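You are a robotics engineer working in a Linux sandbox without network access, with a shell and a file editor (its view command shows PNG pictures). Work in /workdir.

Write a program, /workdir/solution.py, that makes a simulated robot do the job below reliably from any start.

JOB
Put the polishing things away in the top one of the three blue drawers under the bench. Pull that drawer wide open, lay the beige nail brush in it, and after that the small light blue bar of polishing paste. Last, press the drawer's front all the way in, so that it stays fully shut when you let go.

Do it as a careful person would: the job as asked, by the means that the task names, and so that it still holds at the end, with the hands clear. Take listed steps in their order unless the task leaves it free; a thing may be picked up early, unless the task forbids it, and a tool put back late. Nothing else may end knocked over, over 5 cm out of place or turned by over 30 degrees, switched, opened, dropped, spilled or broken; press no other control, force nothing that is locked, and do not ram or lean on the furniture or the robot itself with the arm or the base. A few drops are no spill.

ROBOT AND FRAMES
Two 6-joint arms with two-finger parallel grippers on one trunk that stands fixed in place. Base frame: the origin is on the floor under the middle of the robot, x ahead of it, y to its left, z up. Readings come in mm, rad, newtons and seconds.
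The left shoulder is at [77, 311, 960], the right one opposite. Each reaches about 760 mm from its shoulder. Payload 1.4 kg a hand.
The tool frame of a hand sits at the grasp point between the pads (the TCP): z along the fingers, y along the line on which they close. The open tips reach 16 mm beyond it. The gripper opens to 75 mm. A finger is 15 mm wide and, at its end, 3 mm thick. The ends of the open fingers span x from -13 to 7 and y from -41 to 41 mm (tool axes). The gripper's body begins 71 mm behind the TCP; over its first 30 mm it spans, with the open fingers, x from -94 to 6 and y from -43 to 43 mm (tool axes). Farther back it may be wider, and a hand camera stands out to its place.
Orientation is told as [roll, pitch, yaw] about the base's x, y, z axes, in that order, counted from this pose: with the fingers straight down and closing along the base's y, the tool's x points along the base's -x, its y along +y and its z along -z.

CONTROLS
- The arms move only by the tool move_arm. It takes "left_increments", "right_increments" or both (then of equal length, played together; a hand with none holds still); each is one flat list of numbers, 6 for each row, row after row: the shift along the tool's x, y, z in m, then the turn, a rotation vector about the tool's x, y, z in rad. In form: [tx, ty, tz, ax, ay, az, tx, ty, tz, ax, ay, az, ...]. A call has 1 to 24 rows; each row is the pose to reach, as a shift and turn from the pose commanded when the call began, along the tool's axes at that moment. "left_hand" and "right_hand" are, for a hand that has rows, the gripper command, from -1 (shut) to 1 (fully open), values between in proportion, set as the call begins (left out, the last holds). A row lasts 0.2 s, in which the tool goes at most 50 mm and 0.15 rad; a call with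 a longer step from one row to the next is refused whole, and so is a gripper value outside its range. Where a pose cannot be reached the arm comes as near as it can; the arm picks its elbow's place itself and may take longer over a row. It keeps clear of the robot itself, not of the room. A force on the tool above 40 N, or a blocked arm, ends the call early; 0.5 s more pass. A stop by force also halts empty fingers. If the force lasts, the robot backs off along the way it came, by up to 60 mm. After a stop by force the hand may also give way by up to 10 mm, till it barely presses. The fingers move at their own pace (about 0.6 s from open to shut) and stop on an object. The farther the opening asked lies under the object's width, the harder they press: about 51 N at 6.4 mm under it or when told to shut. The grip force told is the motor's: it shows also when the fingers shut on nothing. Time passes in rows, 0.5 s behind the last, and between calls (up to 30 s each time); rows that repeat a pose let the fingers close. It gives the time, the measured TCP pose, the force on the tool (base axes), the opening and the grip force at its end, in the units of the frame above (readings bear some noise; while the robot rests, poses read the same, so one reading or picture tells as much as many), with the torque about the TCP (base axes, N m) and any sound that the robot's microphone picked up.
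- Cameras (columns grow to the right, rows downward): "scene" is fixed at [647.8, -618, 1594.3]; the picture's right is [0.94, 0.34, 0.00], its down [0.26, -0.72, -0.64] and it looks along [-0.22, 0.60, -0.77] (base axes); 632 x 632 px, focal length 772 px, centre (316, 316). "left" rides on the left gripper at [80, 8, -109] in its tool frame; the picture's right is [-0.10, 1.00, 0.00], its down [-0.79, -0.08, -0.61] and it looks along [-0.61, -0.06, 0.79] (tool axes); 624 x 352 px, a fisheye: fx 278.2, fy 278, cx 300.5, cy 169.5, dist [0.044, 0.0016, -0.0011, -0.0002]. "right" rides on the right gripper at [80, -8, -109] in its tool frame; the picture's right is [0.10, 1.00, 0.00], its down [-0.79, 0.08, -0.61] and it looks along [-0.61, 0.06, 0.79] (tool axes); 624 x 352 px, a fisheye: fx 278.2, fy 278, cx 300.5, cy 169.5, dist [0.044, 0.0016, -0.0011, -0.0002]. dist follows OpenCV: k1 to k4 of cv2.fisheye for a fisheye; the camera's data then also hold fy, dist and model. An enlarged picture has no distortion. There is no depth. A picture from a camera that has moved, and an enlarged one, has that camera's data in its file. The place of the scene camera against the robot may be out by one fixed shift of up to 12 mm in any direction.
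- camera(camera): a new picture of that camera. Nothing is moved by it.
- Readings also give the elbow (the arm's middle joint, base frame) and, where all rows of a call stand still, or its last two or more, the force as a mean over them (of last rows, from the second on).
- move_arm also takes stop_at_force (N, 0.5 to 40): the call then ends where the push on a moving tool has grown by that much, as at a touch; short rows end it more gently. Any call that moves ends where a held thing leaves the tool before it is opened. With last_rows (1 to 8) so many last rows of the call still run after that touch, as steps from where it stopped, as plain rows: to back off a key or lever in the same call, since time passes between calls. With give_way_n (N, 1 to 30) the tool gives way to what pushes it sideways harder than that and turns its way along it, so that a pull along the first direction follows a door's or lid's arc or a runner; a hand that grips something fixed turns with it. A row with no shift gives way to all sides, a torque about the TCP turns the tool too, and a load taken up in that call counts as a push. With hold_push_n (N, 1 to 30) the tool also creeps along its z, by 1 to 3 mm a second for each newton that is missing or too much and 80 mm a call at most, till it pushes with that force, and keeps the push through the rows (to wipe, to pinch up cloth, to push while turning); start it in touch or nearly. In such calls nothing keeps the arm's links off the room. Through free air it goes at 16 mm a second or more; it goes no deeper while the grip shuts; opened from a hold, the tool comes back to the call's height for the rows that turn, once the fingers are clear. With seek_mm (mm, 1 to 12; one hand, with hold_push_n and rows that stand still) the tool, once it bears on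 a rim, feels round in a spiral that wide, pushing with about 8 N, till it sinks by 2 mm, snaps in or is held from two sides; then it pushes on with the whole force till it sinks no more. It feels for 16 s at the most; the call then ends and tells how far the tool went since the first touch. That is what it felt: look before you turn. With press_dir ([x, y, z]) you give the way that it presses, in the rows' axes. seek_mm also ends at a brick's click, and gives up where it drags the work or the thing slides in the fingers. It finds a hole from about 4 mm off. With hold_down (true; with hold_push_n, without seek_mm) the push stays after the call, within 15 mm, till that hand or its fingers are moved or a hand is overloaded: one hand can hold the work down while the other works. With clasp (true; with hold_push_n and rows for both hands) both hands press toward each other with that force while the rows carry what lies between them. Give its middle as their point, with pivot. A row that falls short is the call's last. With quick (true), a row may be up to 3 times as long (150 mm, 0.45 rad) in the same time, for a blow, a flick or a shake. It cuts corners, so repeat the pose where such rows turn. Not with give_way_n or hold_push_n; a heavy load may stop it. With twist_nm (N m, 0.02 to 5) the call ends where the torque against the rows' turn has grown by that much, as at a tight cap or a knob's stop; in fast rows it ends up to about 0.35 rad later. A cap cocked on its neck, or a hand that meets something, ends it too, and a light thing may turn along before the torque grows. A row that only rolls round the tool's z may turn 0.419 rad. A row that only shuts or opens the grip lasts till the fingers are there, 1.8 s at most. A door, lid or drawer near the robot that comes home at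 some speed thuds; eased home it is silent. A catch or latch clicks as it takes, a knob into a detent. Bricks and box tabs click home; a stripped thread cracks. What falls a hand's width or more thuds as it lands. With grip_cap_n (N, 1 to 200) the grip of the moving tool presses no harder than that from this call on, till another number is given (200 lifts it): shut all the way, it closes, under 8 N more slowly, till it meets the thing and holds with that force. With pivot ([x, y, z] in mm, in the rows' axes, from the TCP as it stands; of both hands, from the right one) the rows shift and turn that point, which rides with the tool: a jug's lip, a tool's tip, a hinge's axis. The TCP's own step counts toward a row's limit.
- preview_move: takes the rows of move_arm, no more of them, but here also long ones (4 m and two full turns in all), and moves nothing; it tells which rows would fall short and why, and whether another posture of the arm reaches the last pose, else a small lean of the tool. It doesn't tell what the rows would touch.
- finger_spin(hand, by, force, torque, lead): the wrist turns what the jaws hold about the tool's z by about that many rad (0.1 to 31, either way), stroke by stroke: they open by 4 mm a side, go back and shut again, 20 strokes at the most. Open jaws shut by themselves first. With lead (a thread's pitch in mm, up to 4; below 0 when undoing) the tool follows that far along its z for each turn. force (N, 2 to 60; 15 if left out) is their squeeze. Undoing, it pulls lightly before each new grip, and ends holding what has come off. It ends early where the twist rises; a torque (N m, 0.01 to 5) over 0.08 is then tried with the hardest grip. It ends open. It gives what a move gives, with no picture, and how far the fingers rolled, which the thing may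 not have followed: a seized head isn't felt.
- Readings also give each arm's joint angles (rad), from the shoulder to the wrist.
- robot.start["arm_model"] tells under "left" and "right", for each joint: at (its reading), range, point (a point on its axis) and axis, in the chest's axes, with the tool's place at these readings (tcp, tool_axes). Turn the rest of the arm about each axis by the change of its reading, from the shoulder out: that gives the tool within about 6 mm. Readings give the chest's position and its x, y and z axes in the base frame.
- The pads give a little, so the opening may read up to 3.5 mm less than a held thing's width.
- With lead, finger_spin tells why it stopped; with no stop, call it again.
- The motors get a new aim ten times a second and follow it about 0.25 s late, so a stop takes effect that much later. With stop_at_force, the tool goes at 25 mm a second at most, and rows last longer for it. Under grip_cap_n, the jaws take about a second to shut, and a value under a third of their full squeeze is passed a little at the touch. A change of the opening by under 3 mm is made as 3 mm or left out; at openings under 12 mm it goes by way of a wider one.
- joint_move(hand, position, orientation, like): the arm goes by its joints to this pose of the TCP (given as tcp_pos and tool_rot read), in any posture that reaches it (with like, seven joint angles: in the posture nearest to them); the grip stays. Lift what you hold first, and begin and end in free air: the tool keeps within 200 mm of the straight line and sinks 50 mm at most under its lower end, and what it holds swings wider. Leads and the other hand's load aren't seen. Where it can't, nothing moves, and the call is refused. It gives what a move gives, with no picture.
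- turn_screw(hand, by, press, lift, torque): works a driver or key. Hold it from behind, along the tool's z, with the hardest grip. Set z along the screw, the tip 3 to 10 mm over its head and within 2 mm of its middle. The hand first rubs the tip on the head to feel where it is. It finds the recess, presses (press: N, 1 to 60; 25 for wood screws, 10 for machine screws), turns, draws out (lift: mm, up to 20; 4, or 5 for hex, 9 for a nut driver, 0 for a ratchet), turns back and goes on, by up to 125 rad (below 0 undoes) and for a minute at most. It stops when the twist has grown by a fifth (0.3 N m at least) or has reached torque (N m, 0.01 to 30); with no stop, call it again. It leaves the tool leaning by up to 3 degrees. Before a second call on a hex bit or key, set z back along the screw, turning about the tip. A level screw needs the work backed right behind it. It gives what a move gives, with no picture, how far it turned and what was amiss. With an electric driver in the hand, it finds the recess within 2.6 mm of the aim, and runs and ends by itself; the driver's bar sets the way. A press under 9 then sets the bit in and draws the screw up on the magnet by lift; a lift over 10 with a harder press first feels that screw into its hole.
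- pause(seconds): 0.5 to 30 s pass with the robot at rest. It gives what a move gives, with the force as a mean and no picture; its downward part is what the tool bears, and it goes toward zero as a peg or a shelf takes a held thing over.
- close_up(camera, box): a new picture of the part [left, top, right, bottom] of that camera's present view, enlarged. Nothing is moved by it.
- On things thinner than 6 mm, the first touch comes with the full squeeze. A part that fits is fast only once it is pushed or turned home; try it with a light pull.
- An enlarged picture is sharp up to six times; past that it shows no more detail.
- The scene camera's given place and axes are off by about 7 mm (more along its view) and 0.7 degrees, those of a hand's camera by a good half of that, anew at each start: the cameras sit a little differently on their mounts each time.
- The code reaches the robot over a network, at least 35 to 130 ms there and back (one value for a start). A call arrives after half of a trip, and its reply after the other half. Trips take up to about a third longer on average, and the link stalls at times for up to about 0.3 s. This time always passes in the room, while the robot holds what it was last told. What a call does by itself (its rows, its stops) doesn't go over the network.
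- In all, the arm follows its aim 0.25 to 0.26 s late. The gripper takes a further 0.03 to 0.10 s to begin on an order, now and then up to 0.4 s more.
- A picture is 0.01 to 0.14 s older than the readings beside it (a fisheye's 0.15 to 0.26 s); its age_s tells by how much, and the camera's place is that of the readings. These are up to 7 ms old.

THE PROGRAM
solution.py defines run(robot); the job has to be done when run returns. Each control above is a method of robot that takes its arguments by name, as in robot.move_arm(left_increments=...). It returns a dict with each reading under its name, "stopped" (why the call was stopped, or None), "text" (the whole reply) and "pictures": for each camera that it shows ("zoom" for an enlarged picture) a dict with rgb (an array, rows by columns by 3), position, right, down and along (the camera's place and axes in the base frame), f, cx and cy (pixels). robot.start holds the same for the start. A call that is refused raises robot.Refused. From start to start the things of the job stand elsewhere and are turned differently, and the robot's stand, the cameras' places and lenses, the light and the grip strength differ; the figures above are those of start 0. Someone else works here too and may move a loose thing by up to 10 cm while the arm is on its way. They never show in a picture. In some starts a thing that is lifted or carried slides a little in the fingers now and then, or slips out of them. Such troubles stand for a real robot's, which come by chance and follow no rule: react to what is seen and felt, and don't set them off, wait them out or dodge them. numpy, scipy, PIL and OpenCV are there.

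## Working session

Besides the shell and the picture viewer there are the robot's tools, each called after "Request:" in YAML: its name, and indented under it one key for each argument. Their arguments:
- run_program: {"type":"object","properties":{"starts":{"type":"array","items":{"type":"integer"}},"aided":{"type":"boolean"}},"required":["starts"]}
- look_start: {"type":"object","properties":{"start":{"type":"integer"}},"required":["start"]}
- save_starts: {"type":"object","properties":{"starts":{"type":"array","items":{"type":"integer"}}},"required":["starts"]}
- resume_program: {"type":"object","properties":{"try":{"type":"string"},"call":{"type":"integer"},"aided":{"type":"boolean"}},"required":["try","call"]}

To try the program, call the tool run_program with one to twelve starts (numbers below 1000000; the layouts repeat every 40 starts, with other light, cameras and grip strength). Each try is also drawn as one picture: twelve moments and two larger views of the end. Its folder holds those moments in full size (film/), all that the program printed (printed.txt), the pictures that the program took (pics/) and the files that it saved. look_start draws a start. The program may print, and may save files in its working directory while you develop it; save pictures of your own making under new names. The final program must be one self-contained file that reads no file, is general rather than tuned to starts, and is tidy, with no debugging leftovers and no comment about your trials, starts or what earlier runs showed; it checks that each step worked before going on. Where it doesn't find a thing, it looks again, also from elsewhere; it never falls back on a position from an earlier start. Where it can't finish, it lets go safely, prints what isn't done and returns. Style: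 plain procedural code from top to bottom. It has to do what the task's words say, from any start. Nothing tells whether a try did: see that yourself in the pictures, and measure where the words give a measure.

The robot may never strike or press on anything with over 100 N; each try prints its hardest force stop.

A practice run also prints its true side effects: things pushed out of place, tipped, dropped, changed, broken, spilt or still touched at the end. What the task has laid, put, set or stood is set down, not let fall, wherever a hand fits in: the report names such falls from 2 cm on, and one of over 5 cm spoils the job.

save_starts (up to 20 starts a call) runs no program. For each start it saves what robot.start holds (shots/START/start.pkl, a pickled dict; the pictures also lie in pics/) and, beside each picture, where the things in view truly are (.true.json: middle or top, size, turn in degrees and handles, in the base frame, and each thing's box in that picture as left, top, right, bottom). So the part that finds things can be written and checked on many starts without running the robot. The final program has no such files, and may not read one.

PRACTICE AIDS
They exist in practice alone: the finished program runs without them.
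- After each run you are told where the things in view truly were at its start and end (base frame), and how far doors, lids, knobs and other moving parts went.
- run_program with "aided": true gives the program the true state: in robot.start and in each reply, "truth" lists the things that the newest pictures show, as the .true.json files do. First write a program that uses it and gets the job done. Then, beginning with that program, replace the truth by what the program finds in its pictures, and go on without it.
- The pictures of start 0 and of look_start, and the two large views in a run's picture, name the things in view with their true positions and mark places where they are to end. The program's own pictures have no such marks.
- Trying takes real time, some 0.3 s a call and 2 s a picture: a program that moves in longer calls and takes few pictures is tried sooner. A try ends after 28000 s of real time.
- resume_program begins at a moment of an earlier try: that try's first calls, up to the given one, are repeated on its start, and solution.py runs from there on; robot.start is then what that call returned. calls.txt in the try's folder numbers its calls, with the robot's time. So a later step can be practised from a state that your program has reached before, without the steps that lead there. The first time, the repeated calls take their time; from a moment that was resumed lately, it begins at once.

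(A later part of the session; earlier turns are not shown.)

View /workdir/pics/m1.png

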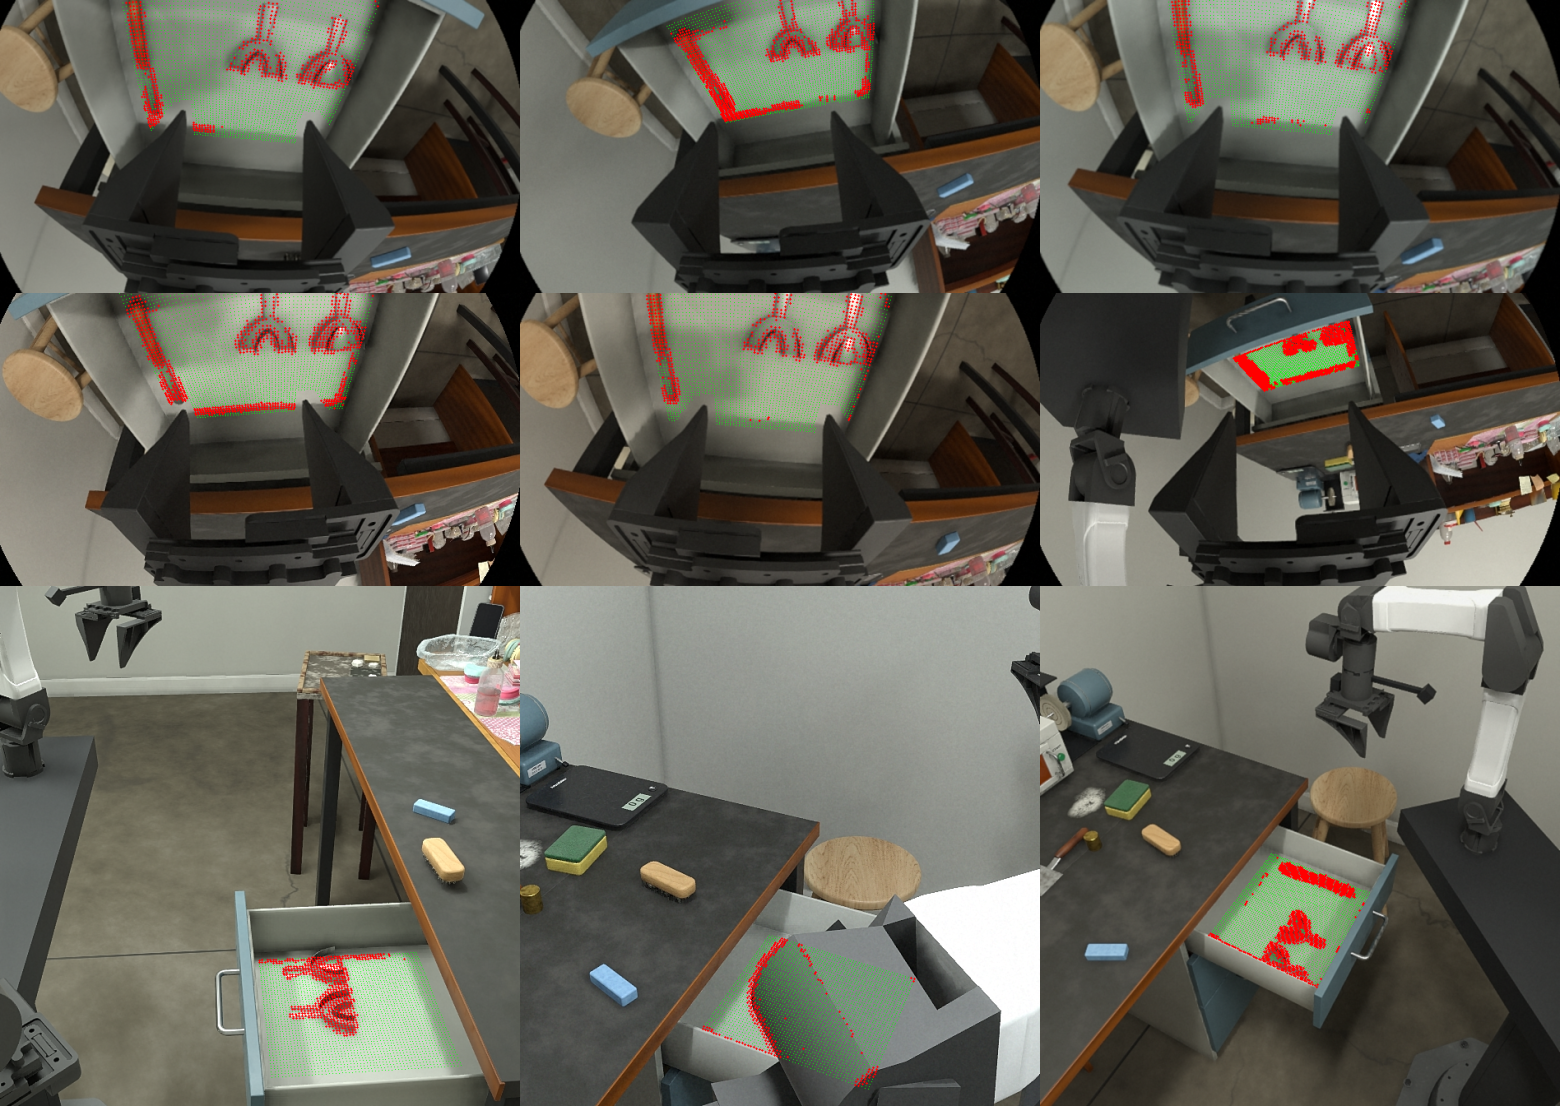

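```bash
cd /workdir; cat dev/build.sh; wc -l dev/parts/*.py; cat dev/parts/a_head.py dev/parts/b_kin.py dev/parts/c_clear.py
```

```text
#!/bin/bash
# usage: build.sh [extra files...]
cd /workdir
cat dev/parts/*.py "$@" > solution.py
  109 dev/parts/a_head.py
   85 dev/parts/b_kin.py
   64 dev/parts/c_clear.py
  118 dev/parts/d_motion.py
  311 dev/parts/e_vision.py
   96 dev/parts/f_things.py
  165 dev/parts/g_drawer.py
  948 total
"""Put the nail brush and the bar of polishing paste away in the top drawer.

Lengths are in mm and angles in rad. A pose is a pair (position, 3 x 3 axes).
The bench frame has its origin on the floor under the shut top handle, with
x into the bench, y to the left along its edge and z up.
"""
import cv2
import numpy as np
from scipy.ndimage import map_coordinates
from scipy.spatial.transform import Rotation

UP = np.array([0.0, 0.0, 1.0])
FINGERS_DOWN = np.diag([-1.0, 1.0, -1.0])
HANDS = ("left", "right")
SIDE = {"left": 1.0, "right": -1.0}

# The arms. Joints: swing, shoulder, elbow, wrist pitch, wrist yaw, wrist roll.
ARM_ROOT = {"left": np.array([60.0, 300.0, 960.0]), "right": np.array([60.0, -300.0, 960.0])}
SHOULDER, UPPER_ARM, WRIST_LINK, TOOL_LENGTH, TOOL_OFFSET = 20.0, 264.0, 74.0, 166.3, 44.0
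FOREARM, FOREARM_BEND = np.hypot(245.0, 60.0), np.arctan2(60.0, 245.0)
JOINT_LOW = np.array([-2.4, -1.4, 0.0, -1.5, -1.5, -2.02])
JOINT_HIGH = np.array([2.4, 2.03, 2.95, 1.5, 1.5, 2.02])
FULL_OPENING = 75.0

# The furniture, in the bench frame.
BENCH_TOP, BENCH_UNDERSIDE, BENCH_EDGE, BENCH_END = 780.0, 749.0, -13.0, -250.0
FRONT_FACE, FRONT_BACK, FRONT_HALF, FRONT_TOP, FRONT_SEAM, FRONT_FOOT = 33.0, 51.0, 202.0, 697.0, 570.0, 83.0
HANDLE_HEIGHTS, HANDLE_HALF, HANDLE_RADIUS = (648.0, 512.0, 306.0), 61.0, 5.0
DRAWER_FLOOR, DRAWER_RIM, DRAWER_HALF, DRAWER_BACK, DRAWER_TRAVEL = 579.0, 677.0, 177.0, 373.0, 320.0
DRAWER_SPOTS = np.mgrid[70:356:5, -160:161:5, 579:580].reshape(3, -1).T.astype(float)

# The things: length, width and height.
BRUSH, PASTE = "nail brush", "bar of polishing paste"
SIZE = {BRUSH: (95.0, 36.0, 34.0), PASTE: (70.0, 25.0, 18.0)}


class Trouble(Exception):
    """A step that could not be done."""


# ---------------------------------------------------------------- geometry

def unit(v):
    v = np.asarray(v, float)
    return v / (np.linalg.norm(v, axis=-1, keepdims=True) + 1e-12)


def turn(rotvec):
    """The matrix of a rotation vector (or of many)."""
    return Rotation.from_rotvec(np.reshape(rotvec, (-1, 3))).as_matrix().reshape(np.shape(rotvec) + (3,))


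def about(axis, angle):
    """The matrix that turns by an angle (or by many) about the x, y or z axis."""
    return turn(np.multiply.outer(angle, np.eye(3)["xyz".index(axis)]))


def turn_between(a, b):
    """The rotation vector, in base axes, that takes axes a to axes b."""
    return Rotation.from_matrix(b @ np.swapaxes(a, -1, -2)).as_rotvec()


def level(yaw):
    """The horizontal direction with this yaw."""
    yaw = np.asarray(yaw, float)
    return np.stack([np.cos(yaw), np.sin(yaw), 0 * yaw], -1)


def tool_axes(yaw, lean, roll=0.0):
    """Fingers leaning from straight down toward yaw, then rolled about that horizontal direction."""
    return about("z", yaw) @ about("x", roll) @ about("y", -lean) @ FINGERS_DOWN


def grid(*ranges):
    """Every combination of the ranges, as flat arrays."""
    return [a.ravel() for a in np.meshgrid(*ranges, indexing="ij")]


def straight(a, b, step=8.0):
    """Closely spaced poses from pose a to pose b, both included."""
    w = turn_between(a[1], b[1])
    count = int(max(np.linalg.norm(b[0] - a[0]), 300 * np.linalg.norm(w)) / step) + 2
    t = np.linspace(0, 1, count)[:, None]
    return a[0] + t * (b[0] - a[0]), turn(t * w) @ a[1]


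def to_bench(job, points):
    origin, axes = job["bench"]
    return (np.asarray(points, float) - origin) @ axes


def from_bench(job, points):
    origin, axes = job["bench"]
    return origin + np.asarray(points, float) @ axes.T


def solve(residuals, x, noise):
    """Fit x, whose parts are likely to lie within 1 of zero, so that the residuals vanish. Outliers count little.

    Gives x and its covariance.
    """
    steps = np.eye(len(x))
    for _ in range(8):
        r = residuals(x)
        slope = np.stack([residuals(x + 1e-4 * step) - r for step in steps], 1) / 1e-4
        weighted = slope.T / (noise ** 2 + r ** 2) / 3
        covariance = np.linalg.inv(weighted @ slope + steps)
        x = x - covariance @ (weighted @ r + x)
    return x, covariance

# -------------------------------------------------------------- kinematics

def arm_points(hand, q):
    """The tool's pose and the arm's joints for joint angles q (or for many of them)."""
    swing, shoulder, elbow, pitch, yaw, roll = np.moveaxis(np.asarray(q), -1, 0)[..., None]
    out = level(swing[..., 0])

    def ahead(angle):
        return out * np.sin(angle) + UP * np.cos(angle)

    total = shoulder + elbow + pitch
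    at_shoulder = ARM_ROOT[hand] + SHOULDER * out
    at_elbow = at_shoulder + UPPER_ARM * ahead(shoulder)
    at_pitch = at_elbow + FOREARM * ahead(shoulder + elbow - FOREARM_BEND)
    at_wrist = at_pitch + WRIST_LINK * ahead(total)
    inward = ahead(total + np.pi / 2)
    z = ahead(total) * np.cos(yaw) + np.cross(UP, out) * np.sin(yaw)
    x = inward * np.cos(roll) + np.cross(z, inward) * np.sin(roll)
    pose = at_wrist + TOOL_LENGTH * z + TOOL_OFFSET * x, np.stack([x, np.cross(z, x), z], -1)
    forearm_start = at_pitch - 245.0 * ahead(shoulder + elbow)
    return pose, (at_shoulder, at_elbow, forearm_start, at_pitch, at_wrist, at_wrist - 62.0 * inward)


def joint_angles(hand, pose, offsets=0.0):
    """Joint angles for a pose (or many), and the reach to spare, which is negative where it can't be taken."""
    x, z = pose[1][..., 0], pose[1][..., 2]
    wrist = pose[0] - TOOL_LENGTH * z - TOOL_OFFSET * x - ARM_ROOT[hand]
    swing = np.arctan2(wrist[..., 1], wrist[..., 0])
    out = level(swing)
    total = (np.arctan2((z * out).sum(-1), z[..., 2]) + 0.5) % (2 * np.pi) - 0.5
    far = np.hypot(wrist[..., 0], wrist[..., 1]) - SHOULDER - WRIST_LINK * np.sin(total)
    high = wrist[..., 2] - WRIST_LINK * np.cos(total)
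    span = np.hypot(far, high)
    bend = np.arccos(np.clip((span ** 2 - UPPER_ARM ** 2 - FOREARM ** 2) / (2 * UPPER_ARM * FOREARM), -1, 1))
    shoulder = np.arctan2(far, high) - np.arctan2(FOREARM * np.sin(bend), UPPER_ARM + FOREARM * np.cos(bend))
    elbow = bend + FOREARM_BEND
    yaw = np.arcsin(np.clip((z * np.cross(UP, out)).sum(-1), -1, 1))
    inward = out * np.cos(total)[..., None] - UP * np.sin(total)[..., None]
    roll = np.arctan2((np.cross(inward, x) * z).sum(-1), (inward * x).sum(-1))
    q = np.stack([swing, shoulder, elbow, total - shoulder - elbow, yaw, roll], -1) - offsets
    in_range = 150 * np.minimum(q - JOINT_LOW, JOINT_HIGH - q).min(-1)
    return q, np.minimum(UPPER_ARM + FOREARM - span, in_range)



# An arm's error has 15 parts: the offsets of its three wrist joints, a shift and a turn of the whole arm
# about the cabinet, and a shift and a turn of its camera. The scene camera's error has the last six only.
ARM_ERROR = np.array([0.035, 0.025, 0.05, 14, 14, 6, 0.007, 0.007, 0.015, 1.5, 1.5, 1.5, 0.005, 0.005, 0.005])
SCENE_ERROR = np.array([10, 10, 10, 0.01, 0.01, 0.01])


def as_true(job, hand, pose, error=None):
    """Where the hand truly is when its motors read this pose."""
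    error = job["error"][hand] if error is None else error
    place, axes = arm_points(hand, joint_angles(hand, pose)[0] + np.r_[0, 0, 0, error[:3]])[0]
    cabinet, tilt = from_bench(job, FRONT_TOP * UP), turn(error[6:9])
    return cabinet + (place - cabinet) @ tilt.T + error[3:6], tilt @ axes


def motor_angles(job, hand, pose):
    """The joint angles that the motors read at a true pose (or many), and the reach to spare."""
    error = job["error"][hand]
    cabinet, tilt = from_bench(job, FRONT_TOP * UP), turn(error[6:9])
    return joint_angles(hand, (cabinet + (pose[0] - error[3:6] - cabinet) @ tilt, tilt.T @ pose[1]),
                        np.r_[0, 0, 0, error[:3]])


def as_read(job, hand, pose):
    """The pose that the motors read at a true pose (or many)."""
    return arm_points(hand, motor_angles(job, hand, pose)[0])[0]


def read_pose(job, hand):
    reading = job["reading"]
    return (np.array(reading[hand + "_tcp_pos"], float),
            Rotation.from_euler("xyz", reading[hand + "_tool_rot"]).as_matrix() @ FINGERS_DOWN)


def true_pose(job, hand):
    return as_true(job, hand, read_pose(job, hand))


def opening_of(job, hand):
    return job["reading"][hand + "_gripper_width"]

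# --------------------------------------------------------------- clearance

def robot_balls(hand, pose, q, opening):
    """Balls that cover the hand and the arm: centres and radii. The first four are the fingertips."""
    w = opening / 2
    fingers = [(-3, w + 2, 10, 6), (-6, w + 3, -4, 9), (-9, w + 7, -22, 12), (-28, w + 3, -14, 8),
               (-7, w + 11, -46, 14), (-48, w + 6, -38, 13), (-85, w + 4, -50, 11)]
    balls = [(x, s * y, z, r) for x, y, z, r in fingers for s in (-1, 1)]
    balls += [(x, y, -82, 16) for x in (-9, -44, -79) for y in (-29, 29)]
    balls += [(-44, 0, -120, 32), (-44, 0, -160, 33), (87, 8 * SIDE[hand], -118, 18)]
    balls += [(x, 5 * SIDE[hand], -118, 9) for x in (10, 35, 60)]
    balls = np.array(balls, float)
    centres = pose[0][..., None, :] + balls[:, :3] @ np.swapaxes(pose[1], -1, -2)
    shoulder, elbow, forearm, pitch, wrist, motor = arm_points(hand, q)[1]
    links = [motor, pitch, (pitch + wrist) / 2, elbow, (shoulder + elbow) / 2]
    links += [forearm + t * (pitch - forearm) for t in (0.1, 0.4, 0.7)]
    return (np.concatenate([centres, np.stack(links, -2)], -2),
            np.r_[balls[:, 3], 40, 42, 40, 45, 34, 36, 36, 36])


def furniture_boxes(out):
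    """The furniture as boxes in the bench frame, with the top drawer so far out."""
    boxes = [((BENCH_EDGE, BENCH_END, BENCH_UNDERSIDE), (700, 1200, BENCH_TOP)),
             ((FRONT_FACE, BENCH_END, 0), (700, 1200, FRONT_SEAM)),
             ((FRONT_FACE, BENCH_END, FRONT_TOP), (700, 1200, BENCH_UNDERSIDE)),
             ((FRONT_FACE - out, -FRONT_HALF, FRONT_SEAM), (FRONT_BACK - out, FRONT_HALF, FRONT_TOP)),
             ((-HANDLE_RADIUS, -66, 0), (FRONT_FACE, 66, HANDLE_HEIGHTS[1] + HANDLE_RADIUS)),
             ((320, BENCH_END, BENCH_TOP), (700, 1200, 1300))]
    if out > 20:
        front, back = FRONT_BACK - out, DRAWER_BACK - out
        boxes += [((front, -DRAWER_HALF - 8, FRONT_SEAM), (back, DRAWER_HALF + 8, DRAWER_FLOOR)),
                  ((front, -DRAWER_HALF - 8, FRONT_SEAM), (back, -DRAWER_HALF, DRAWER_RIM)),
                  ((front, DRAWER_HALF, FRONT_SEAM), (back, DRAWER_HALF + 8, DRAWER_RIM))]
    return boxes


def gaps_to_boxes(points, radii, boxes):
    """For each ball, its gap to the nearest box; negative inside one."""
    gaps = np.full(points.shape[:-1], 1e4)
    for low, high in np.asarray(boxes, float):
        outside = np.maximum(low - points, points - high)
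        gaps = np.minimum(gaps, np.linalg.norm(np.maximum(outside, 0), axis=-1) + np.minimum(outside.max(-1), 0))
    return gaps - radii


def own_boxes(hand):
    """The robot's table and column and the other arm in its resting place, in the base frame."""
    near, far = sorted(-SIDE[hand] * np.array([250.0, 650.0]))
    return [((-200, -440, 800), (165, 440, 860)), ((-80, -80, 0), (80, 80, 800)), ((-100, near, 860), (330, far, 1400))]


def clearance(job, hand, pose, opening, out=None, skip=0, boxes=()):
    """The least gap that the arm would leave at a pose (or many); far below zero where it can't be taken.

    The first skip balls are meant to touch something and are left out.
    """
    q, spare = motor_angles(job, hand, pose)
    centres, radii = robot_balls(hand, pose, q, opening)
    centres, radii = centres[..., skip:, :], radii[skip:]
    room = furniture_boxes(job["out"] if out is None else out) + list(boxes)
    gaps = np.minimum(gaps_to_boxes(to_bench(job, centres), radii, room), gaps_to_boxes(centres, radii, own_boxes(hand)))
    return np.where(spare > 0, gaps.min(-1), spare - 100)
```

```bash
cd /workdir; cat dev/parts/d_motion.py dev/parts/e_vision.py
```

```text
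# ------------------------------------------------------------------ motion

def play(job, hand, path, step=36.0, opening=None, **options):
    """Command the hand along closely spaced poses, as its motors read them. Tells why it stopped early, if it did."""
    places, axes = path
    lengths = np.maximum(np.linalg.norm(np.diff(places, axis=0), axis=1),
                         300 * np.linalg.norm(turn_between(axes[:-1], axes[1:]), axis=1))
    travelled = np.r_[0, np.cumsum(lengths + 1e-6)]
    marks = np.linspace(0, travelled[-1], int(travelled[-1] / step) + 2)[1:]
    i = np.clip(np.searchsorted(travelled, marks) - 1, 0, len(lengths) - 1)
    t = ((marks - travelled[i]) / (travelled[i + 1] - travelled[i]))[:, None]
    places = places[i] + t * (places[i + 1] - places[i])
    axes = turn(t * turn_between(axes[i], axes[i + 1])) @ axes[i]
    if opening is not None:
        options[hand + "_hand"] = float(np.clip(2 * opening / FULL_OPENING - 1, -1, 1))
    for rows in np.array_split(np.arange(len(marks)), (len(marks) + 23) // 24):
        origin, frame = job["command"][hand]
        increments = np.hstack([(places[rows] - origin) @ frame / 1000, turn_between(frame, axes[rows]) @ frame])
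        job["reading"] = job["robot"].move_arm(**{hand + "_increments": increments.ravel().tolist()}, **options)
        if job["reading"]["stopped"]:
            job["command"][hand] = read_pose(job, hand)
            return job["reading"]["stopped"]
        job["command"][hand] = places[rows[-1]], axes[rows[-1]]
    return None


def command(job, hand, pose, **options):
    """Move the hand's command straight to a pose."""
    return play(job, hand, straight(job["command"][hand], pose), **options)


def nudge(job, hand, shift=np.zeros(3), **options):
    """Shift the hand's command; with no shift, only the fingers move."""
    place, axes = job["command"][hand]
    return command(job, hand, (place + shift, axes), **options)


def follow(job, hand, path, **options):
    """Take the hand through free air along true poses that begin where it is."""
    places, axes = as_read(job, hand, path)
    start, frame = job["command"][hand]
    fading = np.linspace(1, 0, len(places))[:, None]
    return play(job, hand, (places + fading * (start - places[0]), turn(fading * turn_between(axes[0], frame)) @ axes),
                **options)


def settle(job, hand, pose, tolerance=3.0):
    """Make up for the joints' friction, until the hand rests close to a true pose."""
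    target = as_read(job, hand, pose)
    for _ in range(3):
        place, axes = read_pose(job, hand)
        if np.linalg.norm(target[0] - place) < tolerance:
            break
        shift = np.clip(0.8 * (target[0] - place), -12, 12)
        spin = np.clip(0.5 * turn_between(axes, target[1]), -0.03, 0.03)
        command(job, hand, (job["command"][hand][0] + shift, turn(spin) @ job["command"][hand][1]))


def by_joints(hand, corners):
    """Closely spaced poses along straight pieces in joint space."""
    pieces = [np.linspace(a, b, int(np.abs(b - a).max() / 0.03) + 2) for a, b in zip(corners, corners[1:])]
    return arm_points(hand, np.vstack(pieces))[0]


def find_way(job, hand, goal, opening):
    """Poses from where the hand is to a goal that keep clear of everything, or None."""
    here = true_pose(job, hand)
    first, last = joint_angles(hand, here)[0], joint_angles(hand, goal)[0]
    ends = np.minimum([clearance(job, hand, pose, opening, boxes=loose_boxes(job)) for pose in (here, goal)], 30)
    chance = np.random.default_rng(0)
    best = 1e9, None
    for attempt in range(400):
        if attempt == 0:
            path = straight(here, goal)
        else:
            vias = [first + t * (last - first) + chance.normal(0, 0.1 + attempt / 500, 6) * (attempt > 1)
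                    for t in np.sort(chance.uniform(0.1, 0.9, 1 + attempt % 2))]
            path = by_joints(hand, [first, *np.clip(vias, JOINT_LOW + [0, 0, 0.6, 0, 0, 0], JOINT_HIGH), last])
        lengths = np.linalg.norm(np.diff(path[0], axis=0), axis=1)
        travelled = np.r_[0, np.cumsum(lengths)]
        needed = np.minimum(np.minimum(ends[0] - 3 + 0.1 * travelled, ends[1] - 3 + 0.1 * (travelled[-1] - travelled)), 30)
        lack = np.max(needed - clearance(job, hand, path, opening, boxes=loose_boxes(job)))
        cost = travelled[-1] + 150 * np.linalg.norm(turn_between(path[1][:-1], path[1][1:]), axis=1).sum()
        if lack < 8 and cost + 50 * max(lack, 0) < best[0]:
            best = cost + 50 * max(lack, 0), path
        if best[1] is not None and (attempt >= 60 or (attempt < 2 and lack <= 0)):
            break
    return best[1]


def travel(job, hand, goal, opening=None):
    """Bring the empty hand to a true pose, with the other one out of the way."""
    for _ in range(2):
        path = find_way(job, hand, goal, max(opening_of(job, hand), opening or 0))
        if path is None:
            raise Trouble("there is no clear way for the %s hand" % hand)
        if not follow(job, hand, path, opening=opening):
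            return
    raise Trouble("the %s hand was stopped on its way" % hand)


def relax(job, hand):
    """Command the pose that the hand has, so that it presses on nothing."""
    command(job, hand, read_pose(job, hand))


def backed_off(pose, distance):
    """The pose so far back along the fingers."""
    return pose[0] - distance * pose[1][..., 2], pose[1]


def rest(job, hand):
    """Put the hand out of the way, on its own side."""
    goal = ARM_ROOT[hand] + [140, 170 * SIDE[hand], 50], tool_axes(0.9 * SIDE[hand], 0.0)
    if np.linalg.norm(true_pose(job, hand)[0] - goal[0]) > 30:
        travel(job, hand, goal)



# ---------------------------------------------------------------- pictures

def given_camera(picture):
    """The camera's place and axes (right, down, along) as the picture gives them."""
    u, _, v = np.linalg.svd(np.stack([picture["right"], picture["down"], picture["along"]], 1))
    return np.asarray(picture["position"], float), u @ v


def shifted(camera, shift):
    return camera[0] + shift[:3], turn(shift[3:6]) @ camera[1]


def true_camera(job, view, error):
    """Where the camera truly was for a view, if this is its error."""
    if view["eye"] == "scene":
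        return shifted(given_camera(view), error)
    place, axes = as_true(job, view["eye"], view["tool"], error)
    mount = shifted(job["mount"][view["eye"]], error[9:] + np.r_[job["mount shift"][view["eye"]], 0, 0, 0])
    return place + axes @ mount[0], axes @ mount[1]


def project(view, camera, points):
    """The pixels that show these points."""
    c = (np.asarray(points, float) - camera[0]) @ camera[1]
    if view.get("model") == "fisheye":
        off_axis = np.hypot(c[..., 0], c[..., 1]) + 1e-9
        angle = np.arctan2(off_axis, c[..., 2])
        scale = angle * np.polyval([*view["dist"][::-1], 1.0], angle ** 2) / off_axis
    else:
        scale = 1 / np.maximum(c[..., 2], 1.0)
    return [view["cx"], view["cy"]] + np.array([view["f"], view.get("fy", view["f"])]) * scale[..., None] * c[..., :2]


def cast(view, camera, pixels, height):
    """Where the rays of these pixels meet a level plane; rays that miss it end far away."""
    flat = (np.asarray(pixels, float) - [view["cx"], view["cy"]]) / [view["f"], view.get("fy", view["f"])]
    depth = np.ones_like(flat[..., :1])
    if view.get("model") == "fisheye":
        angle = bent = np.linalg.norm(flat, axis=-1, keepdims=True)
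        for _ in range(6):
            angle = bent / np.polyval([*view["dist"][::-1], 1.0], angle ** 2)
        flat, depth = unit(flat) * np.sin(angle), np.cos(angle)
    rays = np.concatenate([flat, depth], -1) @ camera[1].T
    return camera[0] + rays * abs(height - camera[0][2]) / np.maximum(-rays[..., 2:], 1e-3)


def sample(image, pixels, outside=np.nan):
    return map_coordinates(image, [pixels[..., 1] - 0.5, pixels[..., 0] - 0.5], order=1, cval=outside)


def colour_cast(colours, grey_pixels):
    """The camera's tint, read off pixels that are known to be grey."""
    seen = np.stack([sample(colours[..., k], grey_pixels) for k in range(3)], -1)
    seen = seen[np.isfinite(seen).all(1)]
    seen = seen - seen.mean(1, keepdims=True)
    seen = seen[np.abs(seen).max(1) < 0.25]
    return np.median(seen, 0) if len(seen) else np.zeros(3, np.float32)


def finger_points(points, opening):
    """Points given for a shut finger, on both fingers at this opening, in the tool frame."""
    points = np.asarray(points, float) + [0, opening / 2, 0]
    return np.stack([points, points * [1, -1, 1]])


def learn_mount(job, view, opening):
    """Find how a hand's camera sits on its mount, from the fingers' outlines in all its pictures so far."""
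    hand = view["eye"]
    place, axes = job["mount"][hand]
    starts = np.array([(7, 1.5, 12), (7, 5.5, -15), (-9, 0, 16), (-32, 0, -14)])
    ends = np.array([(7, 5.5, -15), (7, 22, -53), (-32, 0, -14), (-51, 0, -42)])
    outline = finger_points(starts + np.linspace(0.1, 0.9, 5)[:, None, None] * (ends - starts), opening)
    ahead = finger_points(starts + np.linspace(0.11, 0.91, 5)[:, None, None] * (ends - starts), opening)
    along = unit(project(view, (place, axes), ahead) - project(view, (place, axes), outline)).reshape(-1, 2)
    shifts = np.stack(grid(np.arange(-8, 8.1, 0.5), np.arange(-8, 8.1, 0.8), np.arange(-14, 14.1, 1.4)), 1) @ axes.T
    pixels = project(view, (place + shifts[:, None], axes), outline.reshape(-1, 3))
    across = 1.2 * along[:, ::-1] * [1, -1]
    edges = sum(np.abs(sample(view[kind], pixels + across, 0) - sample(view[kind], pixels - across, 0))
                for kind in ("light", "blue"))
    job["mount votes"][hand] += np.tanh(edges / 0.3).sum(1)
    job["mount shift"][hand] = shifts[np.argmax(job["mount votes"][hand] - 0.03 * (shifts ** 2).sum(1))]


def hidden_by_gripper(job, view, opening):
    """The pixels of a hand's camera that show its own gripper or lie outside its lens."""
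    place, axes = job["mount"][view["eye"]]
    hidden = np.zeros(view["light"].shape, np.uint8)
    tips = finger_points([(7, 0, 14), (-9, 0, 16), (7, 2, 14), (7, 6, -15), (-32, 0, -14)], opening)
    roots = finger_points([(7, 6, -15), (-32, 0, -14), (7, 23, -53), (7, 23, -65), (-62, 0, -60), (7, 0, -65)], opening)
    body = np.stack(grid([7, -94], [-58, 0, 58], [-63, -100]), 1)
    for part in (*tips, *roots, body):
        outline = project(view, (place + job["mount shift"][view["eye"]], axes), part)
        cv2.fillConvexPoly(hidden, cv2.convexHull(outline.astype(np.int32)), 1)
    hidden = cv2.dilate(hidden, np.ones((9, 9), np.uint8))
    row, column = np.indices(hidden.shape)
    hidden[np.hypot(column - view["cx"], row - view["cy"]) > 1.11 * view["f"]] = 1
    return hidden


def make_view(job, eye, picture):
    """A picture with its log brightness ("light"), its blueness ("blue") and the pixels that are of no use.

    Blueness is about 0.3 on the drawer fronts, 0 on grey things and -1 on the bench's orange edge.
    """
    view = dict(picture, eye=eye)
    camera = given_camera(view)
    colours = np.log(cv2.GaussianBlur(view["rgb"].astype(np.float32), (0, 0), 0.7) + 4)
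    if eye == "scene":
        body = np.stack(grid(np.linspace(-60, -28, 5), np.linspace(-15, 15, 5), np.linspace(-170, -80, 10)), 1)
        grey = project(view, camera, np.vstack([p + body @ a.T for p, a in (read_pose(job, h) for h in HANDS)]))
    else:
        axes = camera[1] @ job["mount"][eye][1].T
        view["tool"] = camera[0] - axes @ job["mount"][eye][0], axes
        fingers = finger_points(np.stack(grid([7], [3, 6, 9], np.linspace(-55, -35, 8)), 1), opening_of(job, eye))
        grey = project(view, job["mount"][eye], fingers.reshape(-1, 3))
    red, green, blue = np.moveaxis(colours - colour_cast(colours, grey), -1, 0)
    view.update(light=(red + green + blue) / 3, blue=(green + blue) / 2 - red, green=green - (red + blue) / 2,
                hidden=np.zeros(red.shape, np.uint8))
    if eye != "scene":
        if opening_of(job, eye) > 60 or eye not in job["mount shift"]:
            learn_mount(job, view, opening_of(job, eye))
        view["hidden"] = hidden_by_gripper(job, view, opening_of(job, eye))
    return view


def behind_boxes(eye, points, boxes, share=0.97):
    """Which points are hidden from the eye by one of the boxes (low corner, high corner)."""
    ray = (points - eye + 1e-9)[:, None, None]
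    crossings = (np.asarray(boxes, float) - eye) / ray
    enters, leaves = crossings.min(2).max(-1), crossings.max(2).min(-1)
    return ((enters < leaves) & (enters > 0) & (enters < share)).any(1)


# ---------------------------------------------------- seeing the furniture

STRIP, FRONT_LEVEL, FRONT_SIDE, BAR, BAR_END = range(5)


def box_outline(eye, low, high, spacing):
    """Points on a box's outline as seen from the eye: place, direction of the edge and a way into the box."""
    corners, marks = np.array([low, high], float), []
    for along, a, b in ((1, 0, 2), (2, 0, 1)):
        for i, j in ((0, 0), (0, 1), (1, 0), (1, 1)):
            if ((eye[a] > corners[i, a]) == i) != ((eye[b] > corners[j, b]) == j):
                inward = np.eye(3)[a] * (1 - 2 * i) + np.eye(3)[b] * (1 - 2 * j)
                for t in np.arange(low[along] + spacing / 2, high[along], spacing):
                    place = np.zeros(3)
                    place[[along, a, b]] = t, corners[i, a], corners[j, b]
                    marks.append((place, np.eye(3)[along], inward))
    return marks


def furniture_marks(eye, out):
    """The furniture's edges that can be seen from the eye when the top drawer is so far out.

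    Gives, for each mark, its place, its edge's direction, a way to the coloured side, its kind
    and whether it moves with the top drawer.
    """
    x, y, z = np.eye(3)
    strip = (BENCH_EDGE, BENCH_END, BENCH_UNDERSIDE), (BENCH_EDGE + 2, 750, BENCH_TOP - 1)
    marks = [(*m, STRIP, False) for m in box_outline(eye, *strip, 18) if m[1][1]]
    for top in (True, False):
        low = (FRONT_FACE - out * top, -FRONT_HALF, FRONT_SEAM if top else FRONT_FOOT)
        high = (FRONT_BACK - out if top and out > 20 else low[0] + 6, FRONT_HALF, FRONT_TOP if top else FRONT_SEAM)
        marks += [(*m, FRONT_LEVEL if m[1][1] else FRONT_SIDE, top) for m in box_outline(eye, low, high, 14)
                  if m[0][2] != FRONT_SEAM or (top and out > 150)]
    for height in HANDLE_HEIGHTS:
        top = height == HANDLE_HEIGHTS[0]
        middle = height * z - out * top * x
        marks += [(middle + t * y, y, z, BAR, top) for t in np.linspace(-48, 48, 14)]
        marks += [(middle + s * HANDLE_HALF * y + t * z, z, s * y, BAR_END, top) for s in (-1, 1) for t in (-1, 0, 1)]
    marks = [np.array(column) for column in zip(*marks)]
    solids = [((BENCH_EDGE + 4, BENCH_END, BENCH_UNDERSIDE + 3), (700, 1000, BENCH_TOP - 3)),
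              ((FRONT_FACE - out + 4, -DRAWER_HALF, FRONT_SEAM + 3), (400, DRAWER_HALF, DRAWER_RIM))]
    seen = ~behind_boxes(eye, marks[0], solids)
    return [column[seen] for column in marks]


def find_marks(job, view, camera, marks, reach):
    """Search across each mark for its edge.

    Gives which were found, where, the directions of the searches, and which marks were in view.
    """
    place, along, inward, kind = marks[:4]
    pixel = project(view, camera, from_bench(job, place))
    tangent = unit(project(view, camera, from_bench(job, place + along)) - pixel)
    inside = unit(project(view, camera, from_bench(job, place + inward)) - pixel)
    across = tangent[:, ::-1] * [1, -1]
    across *= np.sign((across * inside).sum(1, keepdims=True))
    across[kind == BAR_END] = inside[kind == BAR_END]
    steps = np.arange(-reach, reach + 0.1, 0.5)

    def profile(offset, image=view["blue"], outside=np.nan):
        return sample(image, pixel[:, None] + across[:, None] * (steps + offset)[..., None], outside)

    within, beyond = (profile(0.5) + profile(1.5)) / 2, (profile(-0.5) + profile(-1.5)) / 2
    radius = HANDLE_RADIUS * view["f"] / np.linalg.norm(from_bench(job, place) - camera[0], axis=1, keepdims=True)
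    core = np.maximum(radius - 1, 0)
    grey_bar = np.minimum(profile(radius + 1) - profile(core), profile(-radius - 1) - profile(-core)) / 0.16
    score = np.select([kind[:, None] == STRIP, kind[:, None] == BAR],
                      [(beyond - within) / 0.7 * (within < -0.4), grey_bar * (profile(0) > -0.25)],
                      (within - beyond) / 0.22 * (within > 0.12) * (beyond > -0.4))
    free = profile(0, view["hidden"], 1) == 0
    score = np.nan_to_num(score) * free
    best = np.argmax(np.minimum(score, 1.0) * (1 - 0.3 * np.abs(steps) / reach) + 0.2 * score, 1)
    found = (score[np.arange(len(best)), best] > 0.4) & (np.abs(steps[best]) < reach)
    return found, pixel + across * steps[best][:, None], across, free[:, len(steps) // 2]


def line_up(job, view, camera, spread, out, out_spread):
    """Fit the camera and the top drawer's travel so that the furniture's edges lie on those of the view.

    The fit has seven parts: spread turns the first six into the camera's shift, out_spread the last into travel.
    Gives the fit, its covariance, and the marks in view: their kinds, whether they move and whether they agree.
    """
    def pixels(x, places, moving):
        places = places - np.outer(moving, [out_spread * x[6], 0, 0])
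        return project(view, shifted(camera, spread @ x[:6]), from_bench(job, places))

    x = np.zeros(7)
    handle = np.array([[-out, 0, HANDLE_HEIGHTS[0]]])
    doubt = np.linalg.norm([pixels(step, handle, [1]) - pixels(x, handle, [1]) for step in np.eye(7)])
    every = (STRIP, FRONT_LEVEL, FRONT_SIDE, BAR, BAR_END)
    for share, kinds in ((1.6, every[:3]), (1.0, every[:3]), (0.6, every[:4]), (1.0, (STRIP, FRONT_LEVEL, BAR, BAR_END)),
                         (0.3, every), (0.0, every)):
        reach = round(np.clip(share * doubt, 4, 45))
        moved = shifted(camera, spread @ x[:6])
        marks = furniture_marks(to_bench(job, moved[0]), out + out_spread * x[6])
        found, pixel, across, in_view = find_marks(job, view, moved, marks, reach)
        places, kind, moving = marks[0] + np.outer(marks[4], [out_spread * x[6], 0, 0]), marks[3], marks[4]
        used = found & np.isin(kind, kinds)
        x, covariance = solve(lambda v: ((pixels(v, places, moving) - pixel) * across).sum(1)[used], x, max(reach / 5, 0.8))
    agrees = found & (np.abs(((pixels(x, places, moving) - pixel) * across).sum(1)) < 1.5)
    return x, covariance, kind[in_view], moving[in_view], agrees[in_view]


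def locate(job, view, out_spread=0.5):
    """Find the view's true camera by the furniture, and learn the errors of its arm from that.

    Notes in the view whether that worked ("located") and how far out the top drawer was seen ("out", or None).
    """
    eye = view["eye"]
    error, doubt = job["error"][eye], job["doubt"][eye]
    camera = true_camera(job, view, error)
    others = [true_camera(job, view, error + 1e-5 * step) for step in np.eye(len(error))]
    slope = np.array([np.r_[place - camera[0], turn_between(camera[1], axes)] for place, axes in others]).T / 1e-5
    spread = np.linalg.cholesky(slope @ doubt @ slope.T + np.diag([1.7, 1.7, 1.7, 0.006, 0.006, 0.006]) ** 2)
    x, covariance, kind, moving, agrees = line_up(job, view, camera, spread, job["out"], out_spread)
    view.update(camera=camera, out=None, located=agrees.sum() >= max(30, 0.4 * len(agrees)) and x @ x < 45)
    view["dbg"] = x @ x, agrees.sum(), len(agrees), agrees[moving].sum(), moving.sum(), out_spread * covariance[6, 6] ** .5
    if view["located"]:
        gain = doubt @ slope.T @ np.linalg.inv(spread).T
        job["error"][eye] = error + gain @ x[:6]
        job["doubt"][eye] = doubt - gain @ (np.eye(6) - covariance[:6, :6]) @ gain.T
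        view["camera"] = shifted(camera, spread @ x[:6])
        if agrees[moving].sum() >= max(12, 0.5 * moving.sum()):
            view["out"] = job["out"] + out_spread * x[6]
    return view


def look(job, eye, out_spread=0.5):
    """Take a picture and locate it."""
    return locate(job, make_view(job, eye, job["robot"].camera(camera=eye)["pictures"][eye]), out_spread)


def guess_bench(view):
    """The bench frame, roughly: a long thin orange edge with a blue cabinet under it."""
    camera = given_camera(view)
    orange = (view["blue"] < -0.55).astype(np.uint8)
    orange -= cv2.morphologyEx(orange, cv2.MORPH_OPEN, np.ones((31, 31), np.uint8))
    front = ((view["blue"] > 0.15) & (view["blue"] < 0.6)).astype(np.float32)
    points = cast(view, camera, np.argwhere(orange)[:, ::-1] + 0.5, (BENCH_TOP + BENCH_UNDERSIDE) / 2)
    points = points[np.hypot(points[:, 0], points[:, 1]) < 1300]
    yaws, bins = np.radians(np.arange(-100, 100, 0.5)), np.arange(200, 1000, 5.0)
    votes = np.array([np.histogram(points @ level(yaw), bins)[0] for yaw in yaws], np.float32)
    votes = cv2.GaussianBlur(votes, (0, 0), 1.5)
    side, height = grid(np.arange(-FRONT_HALF - 100, FRONT_HALF + 100, 12.0), np.arange(120.0, FRONT_TOP, 25.0))
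    face = np.stack([0 * side + FRONT_FACE, side, height], 1)
    edge = np.array([(BENCH_EDGE, y, BENCH_TOP - 15) for y in np.arange(BENCH_END - 100, BENCH_END + 100, 4.0)])
    slab = [((BENCH_EDGE, BENCH_END, BENCH_UNDERSIDE), (700, 1000, BENCH_TOP))]
    near_orange = cv2.dilate(orange, np.ones((5, 5), np.uint8)).astype(np.float32)
    best, most = (0.0, None), votes.max() + 1e-9
    for _ in range(5):
        i, j = np.unravel_index(votes.argmax(), votes.shape)
        axes = turn(yaws[i] * UP)
        for aside in np.arange(-900, 900, 8.0):
            origin = axes @ [bins[j] + 2.5 - BENCH_EDGE, aside, 0]
            seen = ~behind_boxes((camera[0] - origin) @ axes, face, slab)
            on_face = sample(front, project(view, camera, origin + face @ axes.T), 0) * seen
            on_edge = sample(near_orange, project(view, camera, origin + edge @ axes.T), 0)
            score = on_face @ np.where(np.abs(side) < FRONT_HALF, 1, -1) + 2 * on_edge @ np.sign(edge[:, 1] - BENCH_END)
            if score * votes[i, j] / most > best[0]:
                best = score * votes[i, j] / most, (origin, axes)
        votes[max(i - 12, 0):i + 13, max(j - 12, 0):j + 13] = 0
    return best[1] if best[0] > 20 else None


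def new_job(robot):
    """All that the program knows and learns."""
    job = {"robot": robot, "reading": robot.start, "out": 0.0, "things": {}, "held": None, "taken": np.zeros(len(DRAWER_SPOTS), bool), "command": {}, "mount": {},
           "mount shift": {}, "mount votes": {hand: 0.0 for hand in HANDS},
           "error": {"scene": 0 * SCENE_ERROR}, "doubt": {"scene": np.diag(SCENE_ERROR ** 2)}}
    for hand in HANDS:
        place, axes = job["command"][hand] = read_pose(job, hand)
        camera = given_camera(robot.start["pictures"][hand])
        job["mount"][hand] = (camera[0] - place) @ axes, axes.T @ camera[1]
        job["error"][hand], job["doubt"][hand] = 0 * ARM_ERROR, np.diag(ARM_ERROR ** 2)
        make_view(job, hand, robot.start["pictures"][hand])
    return job
```

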